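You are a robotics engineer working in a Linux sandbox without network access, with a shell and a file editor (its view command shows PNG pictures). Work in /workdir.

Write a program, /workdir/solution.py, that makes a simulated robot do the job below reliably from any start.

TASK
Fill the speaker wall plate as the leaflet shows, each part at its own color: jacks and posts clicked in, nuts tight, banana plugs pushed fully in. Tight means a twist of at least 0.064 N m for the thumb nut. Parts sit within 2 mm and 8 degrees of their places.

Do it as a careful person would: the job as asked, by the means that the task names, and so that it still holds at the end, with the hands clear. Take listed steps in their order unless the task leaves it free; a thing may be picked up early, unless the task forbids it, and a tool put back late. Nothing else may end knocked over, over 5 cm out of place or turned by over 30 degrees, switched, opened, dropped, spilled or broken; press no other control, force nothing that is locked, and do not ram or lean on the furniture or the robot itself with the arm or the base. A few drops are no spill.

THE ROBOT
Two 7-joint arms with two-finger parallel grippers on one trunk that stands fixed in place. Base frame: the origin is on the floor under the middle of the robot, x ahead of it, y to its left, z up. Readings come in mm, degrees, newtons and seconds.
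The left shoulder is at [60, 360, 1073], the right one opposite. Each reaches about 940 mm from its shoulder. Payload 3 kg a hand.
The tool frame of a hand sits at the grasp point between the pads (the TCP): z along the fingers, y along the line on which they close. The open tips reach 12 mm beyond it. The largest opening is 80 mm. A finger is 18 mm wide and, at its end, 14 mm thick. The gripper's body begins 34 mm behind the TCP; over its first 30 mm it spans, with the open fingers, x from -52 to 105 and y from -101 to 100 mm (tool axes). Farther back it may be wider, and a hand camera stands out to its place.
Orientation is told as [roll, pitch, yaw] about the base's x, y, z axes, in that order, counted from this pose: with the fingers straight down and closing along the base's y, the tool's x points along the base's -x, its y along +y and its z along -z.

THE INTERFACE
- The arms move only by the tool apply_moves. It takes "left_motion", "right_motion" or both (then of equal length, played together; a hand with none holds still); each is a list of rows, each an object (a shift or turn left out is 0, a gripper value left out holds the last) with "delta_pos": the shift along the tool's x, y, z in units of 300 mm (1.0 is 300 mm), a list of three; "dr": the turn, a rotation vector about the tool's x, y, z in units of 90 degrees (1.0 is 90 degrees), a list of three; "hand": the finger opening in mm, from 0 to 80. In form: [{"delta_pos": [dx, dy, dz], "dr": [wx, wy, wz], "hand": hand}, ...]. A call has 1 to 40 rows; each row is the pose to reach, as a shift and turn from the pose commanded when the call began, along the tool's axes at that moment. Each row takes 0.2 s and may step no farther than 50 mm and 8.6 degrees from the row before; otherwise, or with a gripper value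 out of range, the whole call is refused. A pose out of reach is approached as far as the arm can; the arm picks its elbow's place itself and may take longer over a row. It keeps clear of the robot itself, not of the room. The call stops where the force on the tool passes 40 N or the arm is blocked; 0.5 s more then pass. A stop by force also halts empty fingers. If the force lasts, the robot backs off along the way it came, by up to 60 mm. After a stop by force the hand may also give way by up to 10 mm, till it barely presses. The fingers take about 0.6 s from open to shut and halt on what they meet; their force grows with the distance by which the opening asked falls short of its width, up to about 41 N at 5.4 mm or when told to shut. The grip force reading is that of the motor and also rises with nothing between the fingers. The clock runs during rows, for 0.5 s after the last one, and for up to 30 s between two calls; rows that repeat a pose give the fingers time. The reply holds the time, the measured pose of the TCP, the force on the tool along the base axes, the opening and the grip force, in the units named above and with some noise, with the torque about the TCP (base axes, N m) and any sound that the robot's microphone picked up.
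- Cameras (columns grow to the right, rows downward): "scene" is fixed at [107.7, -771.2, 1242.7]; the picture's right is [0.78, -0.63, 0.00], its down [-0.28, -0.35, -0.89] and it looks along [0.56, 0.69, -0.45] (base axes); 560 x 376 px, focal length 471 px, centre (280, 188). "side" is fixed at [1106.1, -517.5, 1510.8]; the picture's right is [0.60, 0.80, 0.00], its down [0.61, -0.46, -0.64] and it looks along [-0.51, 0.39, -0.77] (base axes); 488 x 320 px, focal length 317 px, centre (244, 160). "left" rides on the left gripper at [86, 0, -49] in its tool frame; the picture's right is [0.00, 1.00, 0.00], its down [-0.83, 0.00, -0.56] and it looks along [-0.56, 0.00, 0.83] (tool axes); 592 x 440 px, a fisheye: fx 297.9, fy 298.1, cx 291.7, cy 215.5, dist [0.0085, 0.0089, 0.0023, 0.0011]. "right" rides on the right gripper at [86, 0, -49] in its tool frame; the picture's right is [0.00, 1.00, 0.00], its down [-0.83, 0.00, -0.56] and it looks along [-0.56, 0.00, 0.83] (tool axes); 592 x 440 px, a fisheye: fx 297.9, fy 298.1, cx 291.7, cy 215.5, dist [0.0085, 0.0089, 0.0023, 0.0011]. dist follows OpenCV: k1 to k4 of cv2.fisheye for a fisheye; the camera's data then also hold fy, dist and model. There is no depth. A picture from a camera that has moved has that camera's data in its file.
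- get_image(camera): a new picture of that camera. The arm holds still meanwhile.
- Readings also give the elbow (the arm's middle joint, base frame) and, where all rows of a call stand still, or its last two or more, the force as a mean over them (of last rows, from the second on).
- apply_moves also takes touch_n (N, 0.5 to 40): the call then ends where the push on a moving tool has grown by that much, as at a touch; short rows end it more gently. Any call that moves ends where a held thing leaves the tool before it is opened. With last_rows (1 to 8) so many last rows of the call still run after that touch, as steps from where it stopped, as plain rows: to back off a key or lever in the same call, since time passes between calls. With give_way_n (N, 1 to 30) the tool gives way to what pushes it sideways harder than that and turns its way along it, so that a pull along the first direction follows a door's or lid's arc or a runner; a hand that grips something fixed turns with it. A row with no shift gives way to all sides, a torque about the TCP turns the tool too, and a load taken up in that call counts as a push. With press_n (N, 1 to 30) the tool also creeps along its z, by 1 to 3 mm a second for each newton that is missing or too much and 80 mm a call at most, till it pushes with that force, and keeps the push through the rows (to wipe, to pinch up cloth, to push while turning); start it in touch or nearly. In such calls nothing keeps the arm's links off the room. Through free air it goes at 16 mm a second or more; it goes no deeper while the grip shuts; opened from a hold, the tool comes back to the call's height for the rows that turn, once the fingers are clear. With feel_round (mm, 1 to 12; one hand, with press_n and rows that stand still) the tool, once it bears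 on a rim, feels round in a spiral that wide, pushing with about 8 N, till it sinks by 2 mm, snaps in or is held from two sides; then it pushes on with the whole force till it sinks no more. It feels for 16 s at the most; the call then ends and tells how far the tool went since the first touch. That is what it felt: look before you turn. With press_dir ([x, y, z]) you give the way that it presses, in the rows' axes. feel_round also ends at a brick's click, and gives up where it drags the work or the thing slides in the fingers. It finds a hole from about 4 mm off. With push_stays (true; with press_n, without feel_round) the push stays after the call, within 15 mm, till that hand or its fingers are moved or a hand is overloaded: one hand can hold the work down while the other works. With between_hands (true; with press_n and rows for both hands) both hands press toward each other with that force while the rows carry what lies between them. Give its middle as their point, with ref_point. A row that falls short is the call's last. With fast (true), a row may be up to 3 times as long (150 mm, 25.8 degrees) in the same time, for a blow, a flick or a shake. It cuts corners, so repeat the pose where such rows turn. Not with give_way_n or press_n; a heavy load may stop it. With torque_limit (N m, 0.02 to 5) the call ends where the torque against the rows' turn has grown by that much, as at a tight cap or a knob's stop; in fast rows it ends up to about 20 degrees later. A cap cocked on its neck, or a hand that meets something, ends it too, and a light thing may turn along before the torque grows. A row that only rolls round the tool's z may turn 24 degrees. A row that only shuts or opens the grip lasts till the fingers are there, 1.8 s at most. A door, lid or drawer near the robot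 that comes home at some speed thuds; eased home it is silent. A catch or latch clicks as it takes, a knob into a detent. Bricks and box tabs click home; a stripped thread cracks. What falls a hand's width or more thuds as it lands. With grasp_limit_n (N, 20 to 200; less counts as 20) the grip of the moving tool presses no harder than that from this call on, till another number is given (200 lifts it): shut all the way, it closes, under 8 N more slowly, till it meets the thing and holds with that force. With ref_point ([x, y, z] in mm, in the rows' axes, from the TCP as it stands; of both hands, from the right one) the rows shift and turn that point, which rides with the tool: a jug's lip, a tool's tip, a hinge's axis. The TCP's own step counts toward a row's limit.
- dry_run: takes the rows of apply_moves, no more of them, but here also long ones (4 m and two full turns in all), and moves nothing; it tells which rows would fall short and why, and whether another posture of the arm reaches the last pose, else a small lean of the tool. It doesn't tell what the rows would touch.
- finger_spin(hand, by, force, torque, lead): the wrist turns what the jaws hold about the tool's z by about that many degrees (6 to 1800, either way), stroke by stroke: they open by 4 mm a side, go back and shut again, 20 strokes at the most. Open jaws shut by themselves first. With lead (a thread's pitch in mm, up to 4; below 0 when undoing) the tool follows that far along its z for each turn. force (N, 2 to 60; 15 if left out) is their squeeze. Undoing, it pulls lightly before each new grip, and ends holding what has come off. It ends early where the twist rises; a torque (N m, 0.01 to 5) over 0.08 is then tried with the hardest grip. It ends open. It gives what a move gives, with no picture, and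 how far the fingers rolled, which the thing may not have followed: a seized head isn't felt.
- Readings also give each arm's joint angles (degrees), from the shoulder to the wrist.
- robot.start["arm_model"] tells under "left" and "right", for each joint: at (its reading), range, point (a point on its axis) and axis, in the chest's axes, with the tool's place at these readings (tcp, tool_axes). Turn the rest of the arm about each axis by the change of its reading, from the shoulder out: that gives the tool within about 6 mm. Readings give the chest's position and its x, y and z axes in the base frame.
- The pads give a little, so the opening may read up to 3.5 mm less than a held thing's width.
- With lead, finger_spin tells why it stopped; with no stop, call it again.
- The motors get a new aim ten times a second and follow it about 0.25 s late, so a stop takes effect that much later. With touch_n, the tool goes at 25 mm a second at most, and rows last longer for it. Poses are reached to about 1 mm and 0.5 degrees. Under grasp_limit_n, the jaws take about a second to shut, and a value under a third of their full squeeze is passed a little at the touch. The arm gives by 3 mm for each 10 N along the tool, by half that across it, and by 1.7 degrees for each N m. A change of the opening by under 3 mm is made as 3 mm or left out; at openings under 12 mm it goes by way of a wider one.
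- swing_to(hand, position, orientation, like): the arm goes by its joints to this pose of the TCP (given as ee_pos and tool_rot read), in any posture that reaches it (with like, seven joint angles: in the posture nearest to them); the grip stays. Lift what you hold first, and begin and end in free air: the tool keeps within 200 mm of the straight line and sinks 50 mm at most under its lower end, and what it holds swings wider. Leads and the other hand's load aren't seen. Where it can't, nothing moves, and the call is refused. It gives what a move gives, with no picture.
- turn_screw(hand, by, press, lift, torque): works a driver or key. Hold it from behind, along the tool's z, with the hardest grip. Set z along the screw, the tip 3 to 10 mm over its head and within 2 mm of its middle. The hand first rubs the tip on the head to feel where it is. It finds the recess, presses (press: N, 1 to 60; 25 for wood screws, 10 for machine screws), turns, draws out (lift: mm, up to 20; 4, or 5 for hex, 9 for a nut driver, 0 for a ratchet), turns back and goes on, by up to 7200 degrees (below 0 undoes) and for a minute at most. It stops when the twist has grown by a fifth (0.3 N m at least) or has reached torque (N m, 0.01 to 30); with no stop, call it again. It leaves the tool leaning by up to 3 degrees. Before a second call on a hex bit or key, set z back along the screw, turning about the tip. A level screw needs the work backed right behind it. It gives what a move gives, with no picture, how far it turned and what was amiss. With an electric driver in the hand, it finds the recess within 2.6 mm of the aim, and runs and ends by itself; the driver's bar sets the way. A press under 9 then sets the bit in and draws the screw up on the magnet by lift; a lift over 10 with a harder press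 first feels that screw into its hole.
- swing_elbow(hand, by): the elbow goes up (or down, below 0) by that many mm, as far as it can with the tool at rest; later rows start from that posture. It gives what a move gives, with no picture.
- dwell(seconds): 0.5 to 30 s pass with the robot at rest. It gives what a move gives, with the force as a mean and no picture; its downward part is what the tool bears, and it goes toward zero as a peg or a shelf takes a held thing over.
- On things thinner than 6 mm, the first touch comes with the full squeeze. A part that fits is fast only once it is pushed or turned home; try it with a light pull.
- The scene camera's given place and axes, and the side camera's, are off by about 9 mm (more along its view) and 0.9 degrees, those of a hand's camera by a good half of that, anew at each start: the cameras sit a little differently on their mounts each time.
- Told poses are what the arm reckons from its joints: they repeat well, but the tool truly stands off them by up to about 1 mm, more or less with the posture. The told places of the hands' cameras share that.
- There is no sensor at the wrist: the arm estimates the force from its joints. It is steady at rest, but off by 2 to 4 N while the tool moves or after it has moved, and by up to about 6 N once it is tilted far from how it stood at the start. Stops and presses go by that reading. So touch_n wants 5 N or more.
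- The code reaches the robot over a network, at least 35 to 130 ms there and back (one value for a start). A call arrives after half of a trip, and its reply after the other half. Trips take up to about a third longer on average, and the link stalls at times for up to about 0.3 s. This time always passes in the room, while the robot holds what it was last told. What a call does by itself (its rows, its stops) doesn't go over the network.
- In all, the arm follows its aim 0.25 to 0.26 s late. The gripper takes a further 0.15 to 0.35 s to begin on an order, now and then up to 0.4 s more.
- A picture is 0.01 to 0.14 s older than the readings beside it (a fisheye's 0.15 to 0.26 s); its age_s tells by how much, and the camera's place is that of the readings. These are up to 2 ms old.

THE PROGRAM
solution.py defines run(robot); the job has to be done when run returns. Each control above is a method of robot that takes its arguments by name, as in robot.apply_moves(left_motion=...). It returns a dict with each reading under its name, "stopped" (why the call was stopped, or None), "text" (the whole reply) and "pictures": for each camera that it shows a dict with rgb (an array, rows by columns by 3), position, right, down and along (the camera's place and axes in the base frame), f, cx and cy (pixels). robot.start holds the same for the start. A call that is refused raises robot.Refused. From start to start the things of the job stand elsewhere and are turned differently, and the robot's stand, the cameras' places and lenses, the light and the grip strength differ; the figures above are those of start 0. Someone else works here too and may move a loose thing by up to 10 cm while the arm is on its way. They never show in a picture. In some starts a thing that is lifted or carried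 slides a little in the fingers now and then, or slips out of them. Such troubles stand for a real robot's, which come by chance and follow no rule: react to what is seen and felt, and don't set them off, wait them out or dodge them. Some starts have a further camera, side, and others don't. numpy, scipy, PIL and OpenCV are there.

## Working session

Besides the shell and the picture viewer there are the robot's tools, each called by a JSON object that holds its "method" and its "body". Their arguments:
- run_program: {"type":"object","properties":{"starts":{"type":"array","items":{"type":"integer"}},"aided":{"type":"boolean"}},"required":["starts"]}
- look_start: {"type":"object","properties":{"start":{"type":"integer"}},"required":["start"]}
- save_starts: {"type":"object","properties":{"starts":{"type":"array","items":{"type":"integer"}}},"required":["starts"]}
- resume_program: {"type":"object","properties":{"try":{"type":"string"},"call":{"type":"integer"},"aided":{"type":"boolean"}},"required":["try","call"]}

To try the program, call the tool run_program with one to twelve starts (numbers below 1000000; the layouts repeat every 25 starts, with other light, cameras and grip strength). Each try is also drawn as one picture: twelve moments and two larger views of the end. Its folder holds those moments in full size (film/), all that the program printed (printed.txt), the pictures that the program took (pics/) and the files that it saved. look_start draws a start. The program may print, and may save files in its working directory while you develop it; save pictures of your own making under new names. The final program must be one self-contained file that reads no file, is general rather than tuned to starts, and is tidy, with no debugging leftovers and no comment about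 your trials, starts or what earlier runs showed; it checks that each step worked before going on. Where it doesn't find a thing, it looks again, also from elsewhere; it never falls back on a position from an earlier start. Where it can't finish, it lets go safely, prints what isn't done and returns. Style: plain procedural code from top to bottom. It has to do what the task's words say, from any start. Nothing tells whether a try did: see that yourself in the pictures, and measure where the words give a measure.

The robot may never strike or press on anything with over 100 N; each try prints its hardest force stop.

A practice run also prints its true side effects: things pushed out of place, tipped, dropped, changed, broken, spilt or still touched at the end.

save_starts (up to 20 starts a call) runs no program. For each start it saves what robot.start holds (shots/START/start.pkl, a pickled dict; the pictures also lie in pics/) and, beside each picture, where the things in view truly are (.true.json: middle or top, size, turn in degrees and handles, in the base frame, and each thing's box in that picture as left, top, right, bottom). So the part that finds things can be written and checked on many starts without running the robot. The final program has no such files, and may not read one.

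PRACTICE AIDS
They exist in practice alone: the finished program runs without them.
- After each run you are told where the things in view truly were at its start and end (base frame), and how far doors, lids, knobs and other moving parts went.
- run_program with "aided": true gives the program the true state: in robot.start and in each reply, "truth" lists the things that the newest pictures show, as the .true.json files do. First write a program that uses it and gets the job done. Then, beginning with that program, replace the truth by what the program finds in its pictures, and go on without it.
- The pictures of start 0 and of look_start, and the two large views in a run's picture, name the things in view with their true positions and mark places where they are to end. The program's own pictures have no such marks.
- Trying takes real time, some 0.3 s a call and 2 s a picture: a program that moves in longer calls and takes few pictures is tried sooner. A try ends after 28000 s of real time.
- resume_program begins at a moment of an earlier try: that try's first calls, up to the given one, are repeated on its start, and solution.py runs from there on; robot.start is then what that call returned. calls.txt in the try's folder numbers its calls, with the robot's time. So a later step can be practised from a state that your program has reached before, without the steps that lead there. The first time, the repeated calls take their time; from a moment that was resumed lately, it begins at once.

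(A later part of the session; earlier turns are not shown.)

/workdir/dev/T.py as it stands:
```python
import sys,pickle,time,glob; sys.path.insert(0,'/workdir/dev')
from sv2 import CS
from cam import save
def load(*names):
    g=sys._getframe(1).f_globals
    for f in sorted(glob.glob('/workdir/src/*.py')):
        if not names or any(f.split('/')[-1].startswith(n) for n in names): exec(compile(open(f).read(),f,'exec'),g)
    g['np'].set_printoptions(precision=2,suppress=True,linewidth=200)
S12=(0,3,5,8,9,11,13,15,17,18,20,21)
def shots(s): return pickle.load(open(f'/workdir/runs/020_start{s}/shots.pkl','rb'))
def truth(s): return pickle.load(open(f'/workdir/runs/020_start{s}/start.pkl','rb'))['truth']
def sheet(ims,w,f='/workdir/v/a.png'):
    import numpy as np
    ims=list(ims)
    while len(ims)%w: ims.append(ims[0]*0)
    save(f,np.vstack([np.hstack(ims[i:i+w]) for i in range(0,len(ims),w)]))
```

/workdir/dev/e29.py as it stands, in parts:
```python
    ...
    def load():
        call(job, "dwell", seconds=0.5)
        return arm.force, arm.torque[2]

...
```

```bash
cd /workdir; grep -v "  mv" runs/039_start112/log.txt | awk '$1+0>=770' | cut -c1-250
```

```text
774 t1336/2044 STEP goals 2 held [None, ('plug', 'fit')]
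777 t1340/2052 fits [(np.float64(0.43), array([-0.3,  0.3, -0.7])), (np.float64(0.25), array([-0.2,  0.3,  1.9])), (np.float64(0.24), array([0. , 0.3, 5.4]))]
777 t1340/2052 held plug match 0.43 shift [-0.32  0.31 -0.72] turn [ 0.03 -0.4   0.  ] tilt 1 | true off [ 0.2 -0.3 -0.9] tilt 1 yaw 70.0
777 t1340/2052 marks 0.93 [ 0.46  0.33 -0.02] [ 0.   -0.    0.03]
779 t1346/2063 lowered 0.3 [0.88 0.19 0.  ]
781 t1348/2066 STEP goals 2 held [None, None]
784 t1350/2069 marks 0.93 [ 0.25  0.03 -0.21] [ 0.    0.   -0.01]
789 t1358/2077 top of plug -0.7
790 t1360/2079 STEP goals 1 held [None, None]
791 t1360/2080 option right black plug foot hand over [352.   4. 764.] lean 0 twist -21 open 24/12 cost 10.9 room 186
795 t1364/2086 again black plug [-149.1   89.3    6.1] tilt 90 head -162 share 0.56 match 0.39 | true off [1.  0.1 0.3] tilt 90 yaw 107.0
795 t1364/2086 again black plug [-241.8   54.     6.2] tilt 90 head 90 share 0.49 match 0.31 
795 t1364/2086 SETBACK the plug is not where it was
795 t1364/2086 STEP goals 1 held [None, None]
796 t1364/2087 option right black plug foot hand over [244. -29. 755.] lean 0 twist 29 open 24/12 cost 12.0 room 250
800 t1370/2094 SETBACK the plug is not where it was
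800 t1370/2094 STEP goals 1 held [None, None]
802 t1375/2098 option left black plug foot hand over [332.  -2. 755.] lean 0 twist -109 open 24/12 cost 13.7 room 196
806 t1382/2107 again black plug [-148.8   89.6    6.1] tilt 90 head -163 share 0.60 match 0.50 | true off [ 0.7 -0.2  0.3] tilt 90 yaw 107.0
807 t1382/2107 option left black plug foot hand over [332.  -2. 755.] lean 0 twist -110 open 24/12 cost 12.2 room 196
812 t1390/2115 STEP goals 1 held [('plug', 'hand over'), None]
814 t1394/2120 SETBACK the plug is no longer between the fingers
814 t1394/2120 STEP goals 1 held [None, None]
816 t1405/2128 swung left [-29. -31.   8. 160.   5.  51. -26.] [ 379.  490. 1001.]
837 t1435/2166 swung right [-29. -31.   7. 160.   5.  51. -26.] [ 380. -491. 1002.]
843 t1444/2178 swung right [-29. -31.   7. 160.   5.  51. -26.] [ 380. -491. 1000.]
855 t1458/2209 survey black plug [-96.1 101.1   6.2] tilt 90 head -129 share 0.62 match 0.54 
855 t1458/2209 STEP goals 1 held [None, None]
857 t1474/2218 swung right [-29. -31.   8. 160.   5.  51. -26.] [ 379. -490. 1000.]
858 t1474/2219 option left black plug anyhow move [386.   7. 756.] lean 8 twist 9 open 63/51 cost 33.4 room 190
862 t1479/2226 again black plug [-96.9 100.5   6.3] tilt 90 head -129 share 0.69 match 0.59 | true off [0.7 1.  0.2] tilt 90 yaw 141.0
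863 t1479/2227 option left black plug anyhow move [385.   6. 756.] lean 8 twist 9 open 63/51 cost 33.1 room 191
867 t1486/2235 STEP goals 1 held [('plug', 'move'), None]
872 t1497/2251 STEP goals 1 held [None, None]
874 t1502/2257 option right black plug foot hand over [340. -51. 755.] lean 0 twist -78 open 24/12 cost 12.9 room 200
878 t1507/2267 again black plug [-150.9   41.1    6.2] tilt 90 head -30 share 0.38 match 0.42 | true off [-0.9 -0.5 -0.8] tilt 90 yaw -120.0
879 t1507/2268 option right black plug foot hand over [340. -51. 756.] lean 8 twist -74 open 24/12 cost 14.3 room 179
884 t1515/2280 STEP goals 1 held [None, ('plug', 'hand over')]
888 t1527/2311 fits [(np.float64(0.36), array([-0.2, -0.5,  0.5])), (np.float64(0.35), array([-0. , -0.7,  1.3])), (np.float64(0.08), array([0. , 0.4, 5.2]))]
888 t1527/2311 held plug match 0.36 shift [-0.15 -0.47  0.55] turn [-0.01  0.54  0.04] tilt 41 | true off [-0.6 -1.4 -0.5] tilt 41 yaw -23.0
895 t1541/2341 handed [ 130.  -50. -109.  149.  -67.    6.   74.]
895 t1541/2341 STEP goals 1 held [('plug', 'fit'), None]
896 t1541/2343 dry left hand would fall short: row 5, 6, 7 (row 5: joint 1 at its end (1 is at the shoulder); short by 22.0 mm and 7.0 degrees; another posture of the arm reaches the last pose) [ 130.  -50. -109.  149.  -67.    6.   74.]
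897 t1541/2345 dry left hand would fall short: row 4, 5, 6 (row 4: joint 1 at its end (1 is at the shoulder); short by 22.0 mm and 6.0 degrees; another posture of the arm reaches the last pose) [ 130.  -50. -109.  149.  -67.    6.   74.]
898 t1541/2351 dry left hand would fall short: row 10, 11, 12 (row 10: joint 1 at its end (1 is at the shoulder); short by 21.0 mm and 26.0 degrees; another posture of the arm reaches the last pose) [ 130.  -50. -109.  149.  -67.    6.   74.]
899 t1541/2354 dry left hand would fall short: row 4, 5, 6 (row 4: joint 1 at its end (1 is at the shoulder); short by 22.0 mm and 6.0 degrees; another posture of the arm reaches the last pose) [ 130.  -50. -109.  149.  -67.    6.   74.]
900 t1541/2357 dry left hand would fall short: row 4, 5, 6 (row 4: joint 1 at its end (1 is at the shoulder); short by 22.0 mm and 5.0 degrees; another posture of the arm reaches the last pose) [ 130.  -50. -109.  149.  -67.    6.   74.]
901 t1541/2359 dry left hand would fall short: row 6, 7, 8 (row 6: joint 1 at its end (1 is at the shoulder); short by 22.0 mm and 8.0 degrees; another posture of the arm reaches the last pose) [ 130.  -50. -109.  149.  -67.    6.   74.]
902 t1541/2365 dry left hand would fall short: row 9, 10, 11 (row 9: joint 1 at its end (1 is at the shoulder); short by 21.0 mm and 22.0 degrees; another posture of the arm reaches the last pose) [ 130.  -50. -109.  149.  -67.    6.   74.]
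903 t1541/2368 dry left hand would fall short: row 6, 7, 8 (row 6: joint 1 at its end (1 is at the shoulder); short by 21.0 mm and 11.0 degrees; another posture of the arm reaches the last pose) [ 130.  -50. -109.  149.  -67.    6.   74.]
904 t1541/2373 dry left hand would fall short: row 8, 9, 10 (row 8: joint 1 at its end (1 is at the shoulder); short by 21.0 mm and 13.0 degrees; another posture of the arm reaches the last pose) [ 130.  -50. -109.  149.  -67.    6.   74.]
905 t1541/2375 dry left hand would fall short: row 5, 6, 7 (row 5: joint 1, 7 at its end (1 is at the shoulder); short by 35.0 mm and 11.0 degrees; another posture of the arm reaches the last pose) [ 130.  -50. -109.  149.  -67.    6.   74.]
906 t1541/2380 dry left hand would fall short: row 8, 9, 10 (row 8: joint 1 at its end (1 is at the shoulder); short by 21.0 mm and 17.0 degrees; another posture of the arm reaches the last pose) [ 130.  -50. -109.  149.  -67.    6.   74.]
907 t1541/2384 dry left hand would fall short: row 7, 8, 9 (row 7: joint 1 at its end (1 is at the shoulder); short by 21.0 mm and 13.0 degrees; another posture of the arm reaches the last pose) [ 130.  -50. -109.  149.  -67.    6.   74.]
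908 t1541/2391 dry left hand would fall short: row 11, 12, 13 (row 11: joint 1 at its end (1 is at the shoulder); short by 21.0 mm and 33.0 degrees; another posture of the arm reaches the last pose) [ 130.  -50. -109.  149.  -67.    6.   74.]
909 t1541/2396 dry left hand would fall short: row 9, 10, 11 (row 9: joint 1 at its end (1 is at the shoulder); short by 21.0 mm and 20.0 degrees; another posture of the arm reaches the last pose) [ 130.  -50. -109.  149.  -67.    6.   74.]
910 t1541/2403 dry left hand would fall short: row 11, 12, 13 (row 11: joint 1 at its end (1 is at the shoulder); short by 21.0 mm and 30.0 degrees; another posture of the arm reaches the last pose) [ 130.  -50. -109.  149.  -67.    6.   74.]
911 t1541/2405 dry left hand would fall short: row 6, 7, 8 (row 6: joint 1, 7 at its end (1 is at the shoulder); short by 57.0 mm and 23.0 degrees; another posture of the arm reaches the last pose) [ 130.  -50. -109.  149.  -67.    6.   74.]
912 t1541/2411 dry left hand would fall short: row 11, 12, 13, 14 (row 11: joint 1 at its end (1 is at the shoulder); short by 3.0 mm and 4.0 degrees; another posture of the arm reaches the last pose) [ 130.  -50. -109.  149.  -67.    6.   74.]
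912 t1541/2411 SETBACK the plug cannot be put in as it is held
912 t1541/2411 STEP goals 1 held [('plug', 'move'), None]
913 t1541/2413 dry left hand would fall short: row 5, 6, 7, 8 (row 5: joint 1 at its end (1 is at the shoulder); short by 26.0 mm and 6.0 degrees; another posture of the arm reaches the last pose) [ 130.  -50. -109.  149.  -67.    6.   74.]
914 t1541/2415 dry left hand would fall short: row 4, 5, 6, 7 (row 4: joint 1 at its end (1 is at the shoulder); short by 7.0 mm and 1.0 degrees; another posture of the arm reaches the last pose) [ 130.  -50. -109.  149.  -67.    6.   74.]
915 t1541/2417 dry left hand would fall short: row 5, 6, 7, 8 (row 5: joint 1, 2 at its end (1 is at the shoulder); short by 44.0 mm and 12.0 degrees; another posture of the arm reaches the last pose) [ 130.  -50. -109.  149.  -67.    6.   74.]
915 t1541/2417 SETBACK there is no room to set the plug down
915 t1541/2417 STEP goals 1 held [('plug', 'move'), None]
916 t1541/2419 dry left hand would fall short: row 5, 6, 7, 8 (row 5: joint 1 at its end (1 is at the shoulder); short by 26.0 mm and 6.0 degrees; another posture of the arm reaches the last pose) [ 130.  -50. -109.  149.  -67.    6.   74.]
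917 t1541/2422 dry left hand would fall short: row 4, 5, 6, 7 (row 4: joint 1 at its end (1 is at the shoulder); short by 7.0 mm and 1.0 degrees; another posture of the arm reaches the last pose) [ 130.  -50. -109.  149.  -67.    6.   74.]
918 t1541/2424 dry left hand would fall short: row 5, 6, 7, 8 (row 5: joint 1, 2 at its end (1 is at the shoulder); short by 44.0 mm and 12.0 degrees; another posture of the arm reaches the last pose) [ 130.  -50. -109.  149.  -67.    6.   74.]
918 t1541/2424 SETBACK there is no room to set the plug down
918 t1541/2424 STEP goals 1 held [('plug', 'move'), None]
919 t1541/2426 dry left hand would fall short: row 5, 6, 7, 8 (row 5: joint 1 at its end (1 is at the shoulder); short by 26.0 mm and 6.0 degrees; another posture of the arm reaches the last pose) [ 130.  -50. -109.  149.  -67.    6.   74.]
920 t1541/2428 dry left hand would fall short: row 4, 5, 6, 7 (row 4: joint 1 at its end (1 is at the shoulder); short by 7.0 mm and 1.0 degrees; another posture of the arm reaches the last pose) [ 130.  -50. -109.  149.  -67.    6.   74.]
921 t1541/2431 dry left hand would fall short: row 5, 6, 7, 8 (row 5: joint 1, 2 at its end (1 is at the shoulder); short by 44.0 mm and 12.0 degrees; another posture of the arm reaches the last pose) [ 130.  -50. -109.  149.  -67.    6.   74.]
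921 t1541/2431 SETBACK there is no room to set the plug down
921 t1541/2431 STEP goals 1 held [('plug', 'move'), None]
```

```bash
cd /workdir; grep -n "SETBACK" runs/039_start101/log.txt | cut -c1-150; grep -v "  mv" runs/039_start101/log.txt | grep -v survey | awk '$1+0>=880' | cut -c1-200
```

```text
100:87 t165/313 SETBACK the right hand met something 3 mm before its aim
245:211 t396/637 SETBACK the right hand met something 3 mm before its aim
622:533 t901/1343 SETBACK the top of the nut is 10 mm from where it belongs
811:725 t1235/1853 SETBACK the nut stays 20 mm above its place
938:868 t1476/2175 SETBACK no black nut is to be seen
965:904 t1534/2369 SETBACK there is no way to take hold of the nut
990:940 t1613/2498 SETBACK no black nut is to be seen
1021:982 t1722/2659 SETBACK the nut is not where it was
1046:1018 t1772/2733 SETBACK no black nut is to be seen
1071:1054 t1831/2822 SETBACK no black nut is to be seen
1096:1090 t1896/2919 SETBACK no black nut is to be seen
904 t1534/2254 STEP goals 5 held [None, None]
904 t1534/2369 SETBACK there is no way to take hold of the nut
904 t1534/2369 STEP goals 5 held [None, None]
940 t1613/2498 SETBACK no black nut is to be seen
940 t1613/2498 STEP goals 5 held [None, None]
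976 t1672/2589 STEP goals 5 held [None, None]
977 t1687/2600 swung left [-29. -31.   7. 160.   5.  51. -26.] [ 379.  489. 1000.]
978 t1687/2651 option right black nut anyhow move [ 820. -630.  758.] lean 40 twist 96 open 34/21 cost 158.2 room -13
982 t1722/2659 SETBACK the nut is not where it was
982 t1722/2659 STEP goals 5 held [None, None]
1018 t1772/2733 SETBACK no black nut is to be seen
1018 t1772/2733 STEP goals 5 held [None, None]
1054 t1831/2822 SETBACK no black nut is to be seen
1054 t1831/2822 STEP goals 5 held [None, None]
1090 t1896/2919 SETBACK no black nut is to be seen
1090 t1896/2919 STEP goals 5 held [None, None]
1092 t1915/2932 swung right [-29. -31.   8. 160.   5.  51. -26.] [ 381. -490. 1000.]
1127 t1958/3004 STEP goals 5 held [None, None]
```

```bash
cd /workdir; dev/lg 039_start101 515 560 170; echo; dev/lg 039_start101 705 762 190 | grep -v survey
```

```text
515 t877/1311 mv r 15 [ 713.5 -139.3 833. ] e [ 1.4 -0.6 -0.4] 0.3 F [1.7, -1.0, -0.4] o 25.2 
516 t877/1312 marks 0.72 [ 0.13 -0.21 -0.01] [-0. -0.02 -0.01]
517 t880/1314 mv r 7 [ 713.1 -139.4 809.2] e [ 0.9 -0.5 0.8] 0.2 F [0.9, -0.9, 0.7] o 25.2 {T8} 
518 t881/1316 mv r 1 [ 713.2 -139.2 809.2] e [ 1. -0.3 0.8] 0.2 F [1.6, 0.8, 1.5] o 17.7 {G20} 
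519 t882/1318 mv r 1 [ 713.2 -139.2 809.2] e [ 1. -0.3 0.8] 0.2 F [1.5, 0.9, 1.7] o 17.4 {G200} 
520 t884/1320 mv r 2 [ 712.9 -139.2 814.4] e [ 0.7 -0.3 0. ] 0.2 F [0.4, 0.1, -1.1] o 17.4 
521 t885/1323 mv r 7 [ 713.2 -139.3 809.3] e [ 0.7 -0.2 4.9] 0.1 F [3.6, -2.4, -0.6] o 17.4 {T6} ["stop6 's line, as far along as the tool got"]
522 t888/1328 mv r 11 [ 713.4 -139. 807.9] e [ 3.3 1.4 13.6] 0.8 F [0.2, -0.4, 23.4] o 17.4 {T26} ['heard: snap']
523 t889/1330 mv r 3 [ 713.4 -139. 807.9] e [0. 0. 0.] 0.1 F [-0.2, -0.3, 1.1] o 17.4 
524 t891/1332 mv r 1 [ 713.4 -139. 807.9] e [0. 0. 0.] 0.2 F [-0.7, -0.8, 0.7] o 26.4 {G200} 
525 t893/1333 mv r 5 [ 713.2 -139.2 868. ] e [-0.2 -0.2 0.1] 0.1 F [2.4, -0.7, -1.1] o 26.4 
525 t893/1333 STEP goals 8 held [None, None]
527 t894/1335 mv r 2 [ 711.7 -139. 861. ] e [-0.4 -0.3 -0.2] 0.1 F [1.2, 0.5, 1.3] o 0.0 
528 t894/1337 marks 0.83 [ 0.28 -0.14 -0.29] [ 0.01 -0.01 -0.01]
529 t896/1338 mv r 2 [ 712.2 -138.5 851.2] e [-0.2 0.4 -0.2] 0.1 F [2.6, 0.4, 1.0] o 0.0 
530 t897/1339 mv r 2 [ 712.2 -138.5 851.2] e [-0.2 0.4 0.3] 0.1 F [2.5, 0.4, 0.9] o 0.0 
531 t898/1340 mv r 2 [ 712.1 -138.3 849.9] e [-0.3 0.6 -0.5] 0.1 F [1.3, -0.9, 1.8] o 0.0 
532 t899/1341 mv r 2 [ 712.2 -139.8 850.1] e [-0.2 -0.9 0.2] 0.1 F [-0.5, -0.5, 0.9] o 0.0 
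533 t901/1343 mv r 16 [ 712.6 -139.7 841.5] e [ 0.3 -0.4 15. ] 0.0 F [0.1, -2.7, -1.0] o 0.0 {T5} ["stop7 's line, as far along as the tool got"]
533 t901/1343 top of nut 10.1
533 t901/1343 SETBACK the top of the nut is 10 mm from where it belongs
533 t901/1343 STEP goals 8 held [None, None]
534 t905/1346 mv r 17 [ 379.3 -487.9 1002.4] e [-0.7 2.1 2. ] 0.2 F [1.2, -0.1, -0.2] o 0.0 
535 t909/1349 mv l 16 [594.3 -96.5 898.9] e [-3.9 -1.4 -0.3] 0.2 F [-0.3, 0.1, -0.4] o 0.0 
537 t911/1353 mv l 5 [597.2 64.2 899.5] e [-1.1 -0.7 0.3] 0.4 F [-0.1, 0.8, 1.3] o 0.0 
539 t913/1356 mv l 4 [707.9 75.5 899. ] e [-0.4 0.7 -0.2] 0.3 F [-0.5, -0.2, -0.3] o 0.0 
541 t915/1359 mv l 5 [713.3 -63.4 898.7] e [-0.7 -0.9 -0.5] 0.2 F [0.8, 0.8, 0.3] o 0.0 
543 t917/1362 mv l 5 [726. -42.8 910.5] e [0.5 0.3 1.3] 0.4 F [0.7, 0.3, 0.1] o 0.0 
545 t919/1366 mv l 5 [786.9 83.8 909.4] e [ 0.1 -0.4 0.2] 0.2 F [0.2, -1.0, 0.0] o 0.0 
547 t921/1369 mv l 6 [762.3 32.4 939.3] e [ 0.7 -0.4 0.1] 0.4 F [-0.3, 0.8, -0.3] o 0.0 
549 t924/1372 mv l 6 [ 643.8 -153. 919.6] e [-0.3 -0.3 0.4] 0.3 F [1.1, 0.2, -0.1] o 0.0 
551 t929/1378 mv l 21 [380.1 490. 999.4] e [ 0.1 0. -1. ] 0.2 F [0.6, 0.1, 0.2] o 0.0 
552 t932/1380 mv r 9 [ 598. -255. 899.6] e [-0. 0.1 0.4] 0.3 F [0.9, -0.3, -0.4] o 0.0 
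554 t934/1384 mv r 5 [ 597.8 -425.9 900. ] e [-0.1 -0.8 0.8] 0.2 F [1.6, 1.0, -1.7] o 0.0 
556 t937/1387 mv r 5 [ 598.2 -584.2 898.9] e [ 0.4 0.9 -0.3] 0.2 F [2.1, -0.3, -0.6] o 0.0 
558 t939/1390 mv r 4 [ 718.1 -585.1 898.8] e [ 0.3 0.1 -0.4] 0.3 F [2.3, -0.4, -1.0] o 0.0 
560 t941/1393 mv r 5 [ 717.7 -425.2 899. ] e [-0.2 -0. -0.2] 0.3 F [1.6, -2.1, 0.6] o 0.0 

705 t1204/1797 twist 0.10 24 20 [0.5 0.15 0. ] [ 0.02 -0.03 -0. ]
706 t1205/1798 mv r 3 [ 760.6 -138.7 853.3] e [0.4 0.1 0. ] 0.1 F [0.1, -0.1, -1.0] o 25.2 
706 t1205/1798 STEP goals 6 held [None, None]
707 t1205/1799 option right black nut top fit [ 730. -554. 760.] lean 0 twist -74 open 30/18 cost 2.6 room 14
708 t1210/1803 mv r 21 [ 729.4 -554.2 894. ] e [-0.6 -0.2 -0.5] 0.3 F [1.6, -0.1, -0.3] o 29.4 
710 t1212/1807 mv r 3 [ 729.8 -554. 824.7] e [-0.2 0. 0.2] 0.3 F [2.5, -1.2, -1.3] o 29.4 
711 t1212/1809 again black nut [ -5.6 -363. 0.1] tilt 1 head 0 share 0.57 match 0.59 | true off [-0.2 -0.4 -1.1] tilt 0 yaw 130.0
712 t1212/1809 option right black nut top fit [ 730. -553. 760.] lean 0 twist -74 open 30/18 cost 1.5 room 13
713 t1214/1811 mv r 2 [ 730.6 -553.3 789.3] e [ 0.4 0.2 -0.6] 0.4 F [1.8, -1.9, 0.7] o 29.4 
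714 t1216/1813 mv r 8 [ 730.4 -553.8 760.3] e [ 0.2 -0.3 0.4] 0.2 F [1.0, -1.0, 1.1] o 29.4 {T8} 
715 t1218/1814 mv r 1 [ 730.4 -553.8 760.4] e [ 0.2 -0.3 0.5] 0.2 F [0.9, -0.9, 1.0] o 17.4 {G20} 
716 t1219/1816 mv r 1 [ 730.4 -553.8 760.4] e [ 0.2 -0.3 0.5] 0.2 F [1.0, -0.9, 0.7] o 17.1 {G200} 
717 t1220/1819 mv r 4 [ 730.4 -553.1 805.2] e [0.2 0.4 0.3] 0.2 F [2.3, -1.1, 0.4] o 17.1 
717 t1220/1819 STEP goals 6 held [None, ('nut', 'fit')]
719 t1226/1829 mv r 23 [ 710.3 -139.1 856. ] e [-2.1 -0.5 -1.2] 0.1 F [-0.6, -0.4, 0.4] o 17.1 
720 t1226/1831 fits [(np.float64(0.48), array([-0.3, 0.3, -0.4])), (np.float64(0.24), array([-0.5, 0.5, 1.3])), (np.float64(0.21), array([-0.6, 0.5, 3.3]))]
720 t1226/1831 held nut match 0.48 shift [-0.32 0.3 -0.35] turn [-0.04 -0.53 -0. ] tilt 1 | true off [ 0.9 0.9 -1.1] tilt 1 yaw -120.0
720 t1226/1831 marks 0.88 [ 0.07 0.02 -0.38] [-0. -0. 0.04]
721 t1228/1834 mv r 2 [ 711.8 -138.9 841.7] e [-0.6 0. 2.2] 0.6 F [0.2, -1.1, 6.7] o 17.1 ['heard: pop']
722 t1229/1837 mv r 2 [ 712.2 -138.8 841.8] e [-0.2 0.1 2.8] 0.2 F [-1.4, -1.8, 8.6] o 17.1 ['heard: snap']
723 t1230/1840 mv r 18 [ 713. -138.8 841.7] e [ 0.7 0.1 27.2] 0.1 F [2.4, 0.4, 1.2] o 17.1 {T6} ["stop3 's line, as far along as the tool got"]
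723 t1230/1840 lowered 19.7 [0.64 0.15 0. ]
724 t1234/1850 mv r 3 [ 712.9 -138.9 841.7] e [-0.1 -0.1 0. ] 0.2 F [0.7, -0.2, -1.5] o 17.1 {'press_n': 6, 'feel_round': 3} ['the right tool went since the first touch: [0.5, 0.0, 0.0]', 's
725 t1235/1853 mv r 18 [ 712.9 -138.9 841.7] e [ 0. 0. 25.7] 0.3 F [0.4, -0.1, -1.9] o 17.1 {T6} ["stop3 's line, as far along as the tool got"]
725 t1235/1853 felt 19.7 [0.55 0.13 0. ]
725 t1235/1853 SETBACK the nut stays 20 mm above its place
725 t1235/1853 STEP goals 6 held [None, ('nut', 'fit')]
727 t1238/1859 mv r 13 [ 712.6 -242.8 856.8] e [ 0.6 0.3 -0. ] 0.3 F [1.3, -0.1, 0.4] o 17.1 
728 t1238/1861 fits [(np.float64(0.65), array([-0.3, -0.1, -0. ])), (np.float64(0.63), array([-0.6, -0.1, 0.3])), (np.float64(0.19), array([-0.6, -0.1, 2.8]))]
728 t1238/1861 held nut match 0.65 shift [-0.25 -0.11 -0.01] turn [-0.01 -0.36 -0. ] tilt 0 | true off [ 0.3 0.7 -0.9] tilt 1 yaw -180.0
728 t1238/1861 marks 0.92 [ 0.03 0.2 -0.02] [ 0.01 -0. 0.04]
729 t1240/1863 mv r 2 [ 712.2 -242.2 838.7] e [ 0.2 0.5 -1.1] 0.4 F [1.7, -1.4, 0.1] o 17.1 
730 t1241/1864 mv r 2 [ 712.6 -242.5 839.4] e [0.6 0.2 0.1] 0.3 F [2.1, 0.7, 0.6] o 17.1 
731 t1242/1865 mv r 2 [ 711.8 -243.4 839.2] e [-0.2 -0.7 0.4] 0.3 F [2.3, -1.8, 1.0] o 17.1 
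732 t1243/1867 mv r 2 [ 712.4 -243. 838.5] e [ 0.4 -0.3 0.2] 0.4 F [0.8, -1.2, -1.0] o 17.1 
733 t1246/1871 mv r 15 [ 711.8 -242.3 825. ] e [-0.4 0.6 8.8] 0.2 F [1.8, -0.3, -0.1] o 17.1 {T6} ["stop12 's line, as far along as the tool got"]
733 t1246/1871 lowered 2.7 [-0.23 0.32 0. ]
734 t1248/1872 mv r 1 [ 711.8 -242.3 825. ] e [0. 0. 0.] 0.2 F [1.7, -0.4, 0.2] o 25.2 {G200} 
735 t1249/1873 mv r 3 [ 712. -243.3 853.2] e [ 0.2 -1. 0.2] 0.2 F [1.3, 0.1, 0.6] o 25.2 
735 t1249/1873 STEP goals 6 held [None, None]
737 t1251/1875 mv r 3 [ 712.8 -242.8 861.5] e [ 0.8 -0.1 0.3] 0.4 F [1.0, -1.3, -0.2] o 0.0 
738 t1251/1876 marks 0.90 [ 0.18 0.24 -0.14] [ 0. -0.01 -0.01]
739 t1252/1877 mv r 2 [ 711.6 -243.1 850.8] e [-0.6 -0.6 -0.7] 0.2 F [0.1, 1.2, 0.7] o 0.0 
740 t1253/1878 mv r 2 [ 712.4 -242.5 851.1] e [ 0.2 -0. 0.1] 0.2 F [2.3, 0.1, 1.0] o 0.0 
741 t1256/1881 mv r 16 [ 712.6 -242.2 834.7] e [0.3 0.3 7.1] 0.1 F [-0.5, -0.2, -0.2] o 0.0 {T5} ["stop13 's line, as far along as the tool got"]
741 t1256/1881 top of nut 3.2
743 t1262/1887 mv r 25 [ 711.7 -243.3 834.2] e [-0.5 -0.8 0.9] 0.6 F [0.2, -0.8, 5.1] o 0.0 
743 t1262/1887 rubbed 2.7 [-0.48 -0.81 0. ]
745 t1268/1894 mv r 27 [ 712.1 -243.3 833.8] e [-0.1 -0.8 1. ] 0.5 F [0.4, -0.6, 1.7] o 0.0 
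745 t1268/1894 rubbed 2.3 [-0.08 -0.81 0. ]
747 t1274/1903 mv r 27 [ 711.8 -242.9 833.4] e [-0.4 -0.4 1. ] 0.6 F [1.7, -0.9, 3.1] o 0.0 
747 t1274/1903 rubbed 1.9 [-0.38 -0.41 0. ]
749 t1280/1913 mv r 27 [ 712. -243.4 833. ] e [-0.2 -0.9 1. ] 0.5 F [1.1, 1.7, 1.0] o 0.0 
749 t1280/1913 rubbed 1.5 [-0.18 -0.91 0. ]
751 t1287/1921 mv r 27 [ 712. -243.4 832.5] e [-0.2 -0.9 0.9] 0.8 F [2.8, -1.3, 2.7] o 0.0 
751 t1287/1921 rubbed 1.0 [-0.18 -0.91 0. ]
753 t1293/1931 mv r 27 [ 711.9 -243.2 832. ] e [-0.3 -0.7 0.9] 0.6 F [-0.8, 0.8, 3.8] o 0.0 
753 t1293/1931 rubbed 0.5 [-0.28 -0.71 0. ]
755 t1299/1942 mv r 27 [ 712. -242.9 831.7] e [-0.2 -0.4 1.1] 0.8 F [-0.8, -0.1, -0.4] o 0.0 
755 t1299/1942 rubbed 0.2 [-0.18 -0.41 0. ]
756 t1300/1943 mv r 2 [ 711.2 -242.9 836.2] e [-1. -0.4 -0.4] 0.5 F [-0.5, 0.4, -0.5] o 0.0 
757 t1302/1945 mv r 5 [ 711.7 -242.3 836.9] e [0. 0.4 0.5] 0.3 F [1.6, -1.5, -1.6] o 24.9 
758 t1303/1945 mv r 2 [ 712.4 -243. 829.7] e [ 0.2 -0.5 0.7] 0.1 F [1.9, -0.1, 0.6] o 24.9 
759 t1304/1946 mv r 2 [ 712.2 -242.8 828.6] e [ 0. -0.3 0.1] 0.1 F [1.1, -0.7, 0.6] o 24.9 
760 t1306/1948 mv r 1 [ 712.2 -242.8 828.6] e [ 0. -0.2 0.1] 0.1 F [1.1, -0.6, 0.6] o 17.4 {G20} 
761 t1308/1951 mv r 7 [ 712.3 -242.9 828.6] e [ 0.1 -0.3 0.1] 0.1 F [0.6, -1.2, -0.3] o 17.4 
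```

```bash
cd /workdir; grep "handed" runs/039_*/log.txt | sed 's/runs.039_start//; s/.log.txt//' ; dev/lg 039_start112 884 895 200
```

```text
101:99 t190/352 handed [-16.  43.  46. 117.  29.  20.  -9.]
101:158 t300/513 handed [ -2.  35.  32. 115.  49.  26. -21.]
101:223 t421/673 handed [-11.  39.  41. 116.  39.  22. -15.]
101:428 t726/1093 handed [ -4.  34.  33. 115.  57.  29. -28.]
101:478 t815/1216 handed [  4.  32.  24. 114.  63.  33. -31.]
102:138 t247/442 handed [ -0.  25.  35. 130.  72.  22. -37.]
102:194 t349/592 handed [ 39.  21.  -6. 129.  84.  36. -41.]
102:392 t640/1013 handed [ 37.  19.  -6. 130.  86.  39. -43.]
102:443 t735/1159 handed [ 40.  19. -10. 130.  88.  41. -45.]
107:133 t220/383 handed [ 17.  13.  23. 143.  95.  27. -50.]
107:348 t513/826 handed [-25.  23.  66. 143.  92.  15. -54.]
107:444 t681/1073 handed [-39.  41.  69. 154.  -3.  -6.  22.]
110:91 t173/336 handed [  1.  35.  28. 114.  55.  27. -26.]
110:244 t425/728 handed [ 11.  32.  16. 113.  69.  35. -35.]
110:369 t637/1011 handed [-18.  43.  47. 116.  45.  23. -25.]
110:582 t958/1496 handed [ -2.  34.  31. 115.  56.  29. -26.]
110:630 t1042/1626 handed [ -3.  34.  32. 115.  55.  28. -26.]
112:106 t181/319 handed [-36.  43.  76. 150.  45.  -8. -20.]
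112:163 t282/469 handed [-10.  18.  53. 143.  92.  17. -50.]
112:333 t531/836 handed [-30.  26.  71. 144.  91.  11. -55.]
112:386 t640/996 handed [-21.  20.  62. 144.  95.  18. -56.]
112:441 t754/1154 handed [-22.  20.  63. 144.  95.  18. -56.]
112:895 t1541/2341 handed [ 130.  -50. -109.  149.  -67.    6.   74.]
114:90 t174/353 handed [  7.  29.  24. 122.  69.  28. -35.]
114:144 t268/498 handed [ 25.  26.   4. 121.  76.  36. -37.]
114:203 t372/659 handed [ -4.  31.  36. 123.  60.  22. -29.]
114:395 t650/1055 handed [ 27.  24.   1. 122.  80.  39. -40.]
114:445 t738/1193 handed [ 38.  24. -10. 122.  81.  42. -39.]
114:493 t831/1333 handed [ 47.  26. -21. 122.  86.  47. -41.]
116:144 t249/472 handed [-18.  36.  48. 124.  59.  21. -35.]
116:381 t589/990 handed [ 36.  26.  -7. 122.  83.  40. -41.]
116:428 t680/1147 handed [-20.  36.  52. 126.  50.  18. -26.]
116:525 t870/1456 handed [-19.  36.  51. 126.  50.  18. -24.]
116:620 t1057/1762 handed [-14.  32.  44. 124.  66.  26. -38.]
123:76 t150/309 handed [  4.  29.  25. 122.  77.  33. -44.]
123:134 t251/464 handed [  9.  27.  22. 122.  67.  28. -33.]
123:190 t353/622 handed [ 23.  26.   7. 121.  73.  33. -35.]
123:367 t615/1021 handed [ 21.  24.   8. 123.  72.  34. -34.]
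123:462 t796/1293 handed [ 11.  26.  19. 122.  74.  33. -38.]
123:521 t936/1518 handed [ 33.  24.  -6. 123.  84.  44. -43.]
124:90 t181/377 handed [ -7.  28.  42. 130.  69.  19. -36.]
124:147 t302/567 handed [ 15.  22.  18. 129.  80.  29. -42.]
124:251 t491/841 handed [ 14.  22.  20. 130.  78.  28. -40.]
124:463 t810/1280 handed [  2.  22.  30. 130.  79.  29. -43.]
124:514 t902/1424 handed [ 17.  20.  15. 130.  83.  34. -44.]
884 t1515/2280 mv r 4 [339.5 -51.1 801.2] e [-0.3 -0.3 -0. ] 0.3 F [1.5, -0.7, 0.9] o 11.8 
884 t1515/2280 STEP goals 1 held [None, ('plug', 'hand over')]
885 t1521/2293 mv r 25 [400. 0. 891.9] e [ 0. 0. -0.2] 0.3 F [-0.3, -2.2, 0.6] o 11.8 
886 t1524/2300 mv l 12 [540.2 130.2 940.1] e [ 0.2 0.2 -0.5] 0.2 F [-0.2, -1.5, 1.7] o 26.3 
887 t1527/2307 mv l 12 [400.2 59.4 945.5] e [0.2 0.5 0.2] 0.4 F [0.8, -1.5, -0.1] o 26.3 
888 t1527/2311 fits [(np.float64(0.36), array([-0.2, -0.5, 0.5])), (np.float64(0.35), array([-0. , -0.7, 1.3])), (np.float64(0.08), array([0. , 0.4, 5.2]))]
888 t1527/2311 held plug match 0.36 shift [-0.15 -0.47 0.55] turn [-0.01 0.54 0.04] tilt 41 | true off [-0.6 -1.4 -0.5] tilt 41 yaw -23.0
889 t1529/2314 mv l 2 [400.7 36.4 918.4] e [-0.1 -0.4 -0.1] 0.4 F [0.5, -1.1, 1.6] o 26.3 
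890 t1531/2318 mv l 7 [401.1 24.6 904.6] e [0.4 1.1 1. ] 0.6 F [-0.1, 1.0, 4.8] o 26.3 {T8} 
891 t1532/2322 mv l 1 [401.1 24.1 904.6] e [0.4 0.6 1. ] 0.8 F [-0.3, 1.1, 4.0] o 11.8 {G20} 
892 t1533/2325 mv l 1 [401.2 24.2 904.7] e [0.5 0.7 1.1] 0.9 F [0.0, 1.4, 4.7] o 11.8 {G200} 
893 t1535/2328 mv r 1 [400.7 -0.6 891.5] e [ 0.7 -0.6 -0.5] 0.7 F [-1.4, -5.4, -4.8] o 19.6 {G200} 
894 t1536/2332 mv r 4 [399.8 -36.5 933.8] e [-0.2 -0.5 0.2] 0.3 F [-0.7, -1.7, -1.1] o 19.6 
895 t1541/2341 mv r 20 [ 379.9 -490. 1000.4] e [-0.1 0. -0.2] 0.1 F [-0.8, -1.2, 0.5] o 19.6 
895 t1541/2341 handed [ 130. -50. -109. 149. -67. 6. 74.]
895 t1541/2341 STEP goals 1 held [('plug', 'fit'), None]
```

```bash
cd /workdir; grep -v "  mv" runs/039_start112/log.txt | awk '$1+0>=660 && $1+0<775' | grep -v -E "fits|marks|twist 0|rubbed" | cut -c1-200; grep "survey" runs/039_start112/log.txt | head -24
```

```text
664 t1155/1805 STEP goals 4 held [None, ('plug', 'fit')]
667 t1161/1816 held plug match 0.36 shift [-0.41 -0.48  1.44] turn [-0.01  2.63  0.  ] tilt 2 | true off [-1.7 -0.8  1.2] tilt 0 yaw 130.0
672 t1170/1828 lowered -1.9 [ 0.5   0.56 -0.  ]
674 t1172/1830 STEP goals 4 held [None, None]
676 t1178/1835 swung right [-30. -31.   8. 160.   6.  51. -26.] [ 381. -491. 1001.]
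684 t1190/1849 top of plug -1.2
685 t1192/1850 STEP goals 3 held [None, None]
687 t1196/1854 option right red plug top fit [ 511. -409.  790.] lean 0 twist 6 open 24/12 cost 0.3 room 24
691 t1200/1861 again red plug [  25.  -319.    20.1] tilt 0 head -0 share 0.57 match 0.65 | true off [-0.5 -0.3 -0.2] tilt 0 yaw 90.0
692 t1200/1861 option right red plug top fit [ 511. -409.  790.] lean 0 twist 6 open 24/12 cost 0.3 room 24
697 t1207/1869 STEP goals 3 held [None, ('plug', 'fit')]
700 t1214/1880 held plug match 0.43 shift [ 0.05 -0.28 -0.03] turn [ 0.21 -0.99  0.  ] tilt 1 | true off [-0.4 -0.1 -0.6] tilt 0 yaw 130.0
703 t1220/1891 lowered 0.0 [0.53 0.61 0.  ]
705 t1223/1894 STEP goals 3 held [None, None]
710 t1230/1903 top of plug -0.8
711 t1232/1904 STEP goals 2 held [None, None]
712 t1232/1904 option right black plug top fit [ 510. -271.  790.] lean 0 twist 4 open 25/13 cost 1.0 room 12
716 t1236/1911 again black plug [  16.6 -183.    25.5] tilt 90 head 14 share 0.52 match 0.19 | true off [1.3 0.2 0.9] tilt 0 yaw 90.0
716 t1236/1911 again black plug [  25.1 -180.9   20. ] tilt 0 head -0 share 0.52 match 0.68 | true off [-0.8 -0.4 -0.1] tilt 0 yaw 90.0
717 t1236/1912 option right black plug foot hand over [ 508. -271.  774.] lean 0 twist 2 open 24/12 cost 30.4 room 14
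722 t1244/1920 STEP goals 2 held [None, ('plug', 'hand over')]
726 t1255/1938 held plug match 0.17 shift [ 0.06 -0.21  1.24] turn [ 0.   -1.07 -0.03] tilt 44 | true off [-0.4 -0.3  2.2] tilt 45 yaw 170.0
731 t1263/1948 SETBACK the fingers closed to 0 mm on a plug of 12 mm
731 t1263/1948 STEP goals 2 held [None, ('plug', 'hand over')]
736 t1273/1962 held plug match 0.23 shift [ 0.08  0.47 -0.3 ] turn [ 0.   -0.24 -0.02] tilt 44 | true off [ 0.3 -0.2  1.8] tilt 45 yaw 170.0
741 t1281/1971 SETBACK the fingers closed to 0 mm on a plug of 12 mm
741 t1281/1971 STEP goals 2 held [None, ('plug', 'hand over')]
746 t1291/1986 held plug match 0.20 shift [ 0.01  0.06 -0.05] turn [ 0.    0.55 -0.  ] tilt 45 | true off [ 0.5 -0.1  1.9] tilt 44 yaw 170.0
751 t1299/1997 SETBACK the fingers closed to 0 mm on a plug of 12 mm
751 t1299/1997 STEP goals 2 held [None, ('plug', 'move')]
757 t1311/2016 STEP goals 2 held [None, None]
758 t1316/2021 swung left [-29. -31.   8. 160.   5.  51. -26.] [ 380.  490. 1001.]
759 t1316/2022 option right black plug top fit [ 511. -271.  790.] lean 0 twist -11 open 24/12 cost 2.8 room 17
763 t1322/2029 SETBACK the plug is not where it was
763 t1322/2029 STEP goals 2 held [None, None]
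764 t1322/2030 option right red plug top fit [ 511. -317.  789.] lean 0 twist 24 open 25/13 cost 3.3 room 27
768 t1326/2036 again red plug [  24.3 -227.5   19.8] tilt 1 head -0 share 0.84 match 0.67 | true off [0.1 0.3 0.1] tilt 0 yaw 90.0
769 t1326/2036 option right red plug top fit [ 510. -317.  790.] lean 0 twist -6 open 25/12 cost 4.1 room 18
774 t1336/2044 STEP goals 2 held [None, ('plug', 'fit')]
52 t83/183 survey blue jack [113.6 190.8  10.2] tilt 84 head -7 share 0.89 match 0.40 
52 t83/183 survey purple jack [167.1 264.1  10.2] tilt 83 head 41 share 0.80 match 0.48 
52 t83/183 survey red post [ 22.2 257.4   8.9] tilt 90 head 116 share 0.93 match 0.65 
52 t83/183 survey red post [-18.1 137.8   8.5] tilt 90 head 173 share 0.91 match 0.65 
52 t83/183 survey black post [106.9 313.    8.8] tilt 90 head -179 share 0.76 match 0.66 
52 t83/183 survey green jack [ 63.6 230.4  17.9] tilt 1 head -1 share 0.73 match 0.69 
52 t83/183 survey red nut [-75.4 -47.8  -0.1] tilt 0 head -2 share 0.85 match 0.53 
52 t83/183 survey black nut [  91.1 -251.4   -0.3] tilt 1 head 0 share 0.68 match 0.69 
52 t83/183 survey red nut [ -43.  -305.1   -0.4] tilt 0 head -0 share 0.72 match 0.64 
52 t83/183 survey white bushing [85.6 26.3  6.1] tilt 0 head -0 share 0.63 match 0.66 
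52 t83/183 survey black nut [ -29.9 -355.7    0.2] tilt 0 head -0 share 0.63 match 0.63 
52 t83/183 survey white bushing [-111.4 -178.2    6. ] tilt 0 head -0 share 0.61 match 0.56 
52 t83/183 survey white bushing [-105.9  131.     5.8] tilt 0 head 0 share 0.60 match 0.59 
52 t83/183 survey red plug [  25.1 -319.    20.2] tilt 0 head -0 share 0.72 match 0.70 
52 t83/183 survey red plug [  25.1 -227.    19.4] tilt 1 head -0 share 0.67 match 0.66 
52 t83/183 survey white bushing [114.5 134.8   6. ] tilt 0 head -0 share 0.51 match 0.71 
52 t83/183 survey black plug [  25.  -273.1   20. ] tilt 0 head -0 share 0.51 match 0.57 
52 t83/183 survey black plug [  25.  -181.2   20.2] tilt 1 head -0 share 0.49 match 0.65 
52 t83/183 survey black post [-11.5 227.   21.9] tilt 1 head -0 share 0.39 match 0.52 
855 t1458/2209 survey black plug [-96.1 101.1   6.2] tilt 90 head -129 share 0.62 match 0.54 
```

```bash
cd /workdir; cat dev/V.py | head -60; python3 - <<'EOF'
import sys; sys.path.insert(0,'/workdir')
import pickle,glob,numpy as np
from types import SimpleNamespace
np.set_printoptions(precision=0,suppress=True,linewidth=200)
for n in (857,867,872,884,895):
    try: j=pickle.load(open(f'runs/039_start112/s{n:04d}.pkl','rb'))
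    except Exception as e: print(n,e); continue
    print(n,[(a.name,np.array(a.joints),a.p,a.parked) for a in j.arms])
EOF
```

```text
from T import *
load()
def note(*a): pass
def unflat(d): 
    p=part_at(d['kind'],d['colour'],d['p'],d['R']); vars(p).update({k:v for k,v in d.items()}); return p
def getview(f):
    d=pickle.load(open(f,'rb')); v=tint(view_of(d['picture'],d['correction']),d['light'])
    arms=[Record(**a) for a in d['arms']]
    for a in arms: a.held=unflat(a.held) if a.held else None
    v.arm=next(a for a in arms if a.name==d['arm']); v.arms=arms; v.arm.light=d['light']
    v.screens=[hand_body(a) for a in arms if a is v.arm or not a.parked]; v.d=d
    v.fitted=[unflat(p) for p in d['fitted']]; v.loose=[unflat(p) for p in d['loose']]
    v.kit=body(FIXTURES,*d['kit']) if d['kit'] else None
    return v
def show(v,things,c=None,half=60,k=4,found=True,cols=((255,255,0),(0,255,255),(255,0,255))):
    c=project(v,things[0].p if c is None else c); o=np.round(c-half).astype(int)
    im=cv2.warpAffine(v.rgb,np.array([[k,0,-k*o[0]+(k-1)/2],[0,k,-k*o[1]+(k-1)/2]],float),(2*half*k,2*half*k),flags=cv2.INTER_CUBIC)
    for t,col in zip(things,cols):
        loc,_=outline(t,v.eye,0.8); P=loc@t.R.T+t.p; s=in_sight(v,P,[t])
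        for u in (project(v,P[s])-o)*k+(k-1)/2: cv2.circle(im,tuple(int(round(x)) for x in u),1,col,-1)
    return im
857 [Errno 2] No such file or directory: 'runs/039_start112/s0857.pkl'
867 [('left', array([ 26.,  21.,  16., 143., -35.,  10.,  35.]), array([385.,   6., 801.]), False), ('right', array([-29., -31.,   8., 160.,   5.,  51., -26.]), array([ 379., -490., 1000.]), True)]
872 [('left', array([ 94.,  27., -33., 134.,  17.,  28., 107.]), array([340., -50., 800.]), False), ('right', array([-29., -31.,   8., 160.,   5.,  51., -26.]), array([ 379., -490., 1000.]), True)]
884 [('left', array([ 46., -70., -63., 155., -58.,  83.,  24.]), array([ 378.,  490., 1001.]), True), ('right', array([-13.,  25.,  50., 149., -34.,  21.,  97.]), array([340., -51., 801.]), False)]
895 [('left', array([ 130.,  -50., -109.,  149.,  -67.,    6.,   74.]), array([400.,  24., 903.]), False), ('right', array([-143.,   56.,  122.,  156.,  -49.,   70.,   16.]), array([ 380., -490., 1000.]), True)]
```

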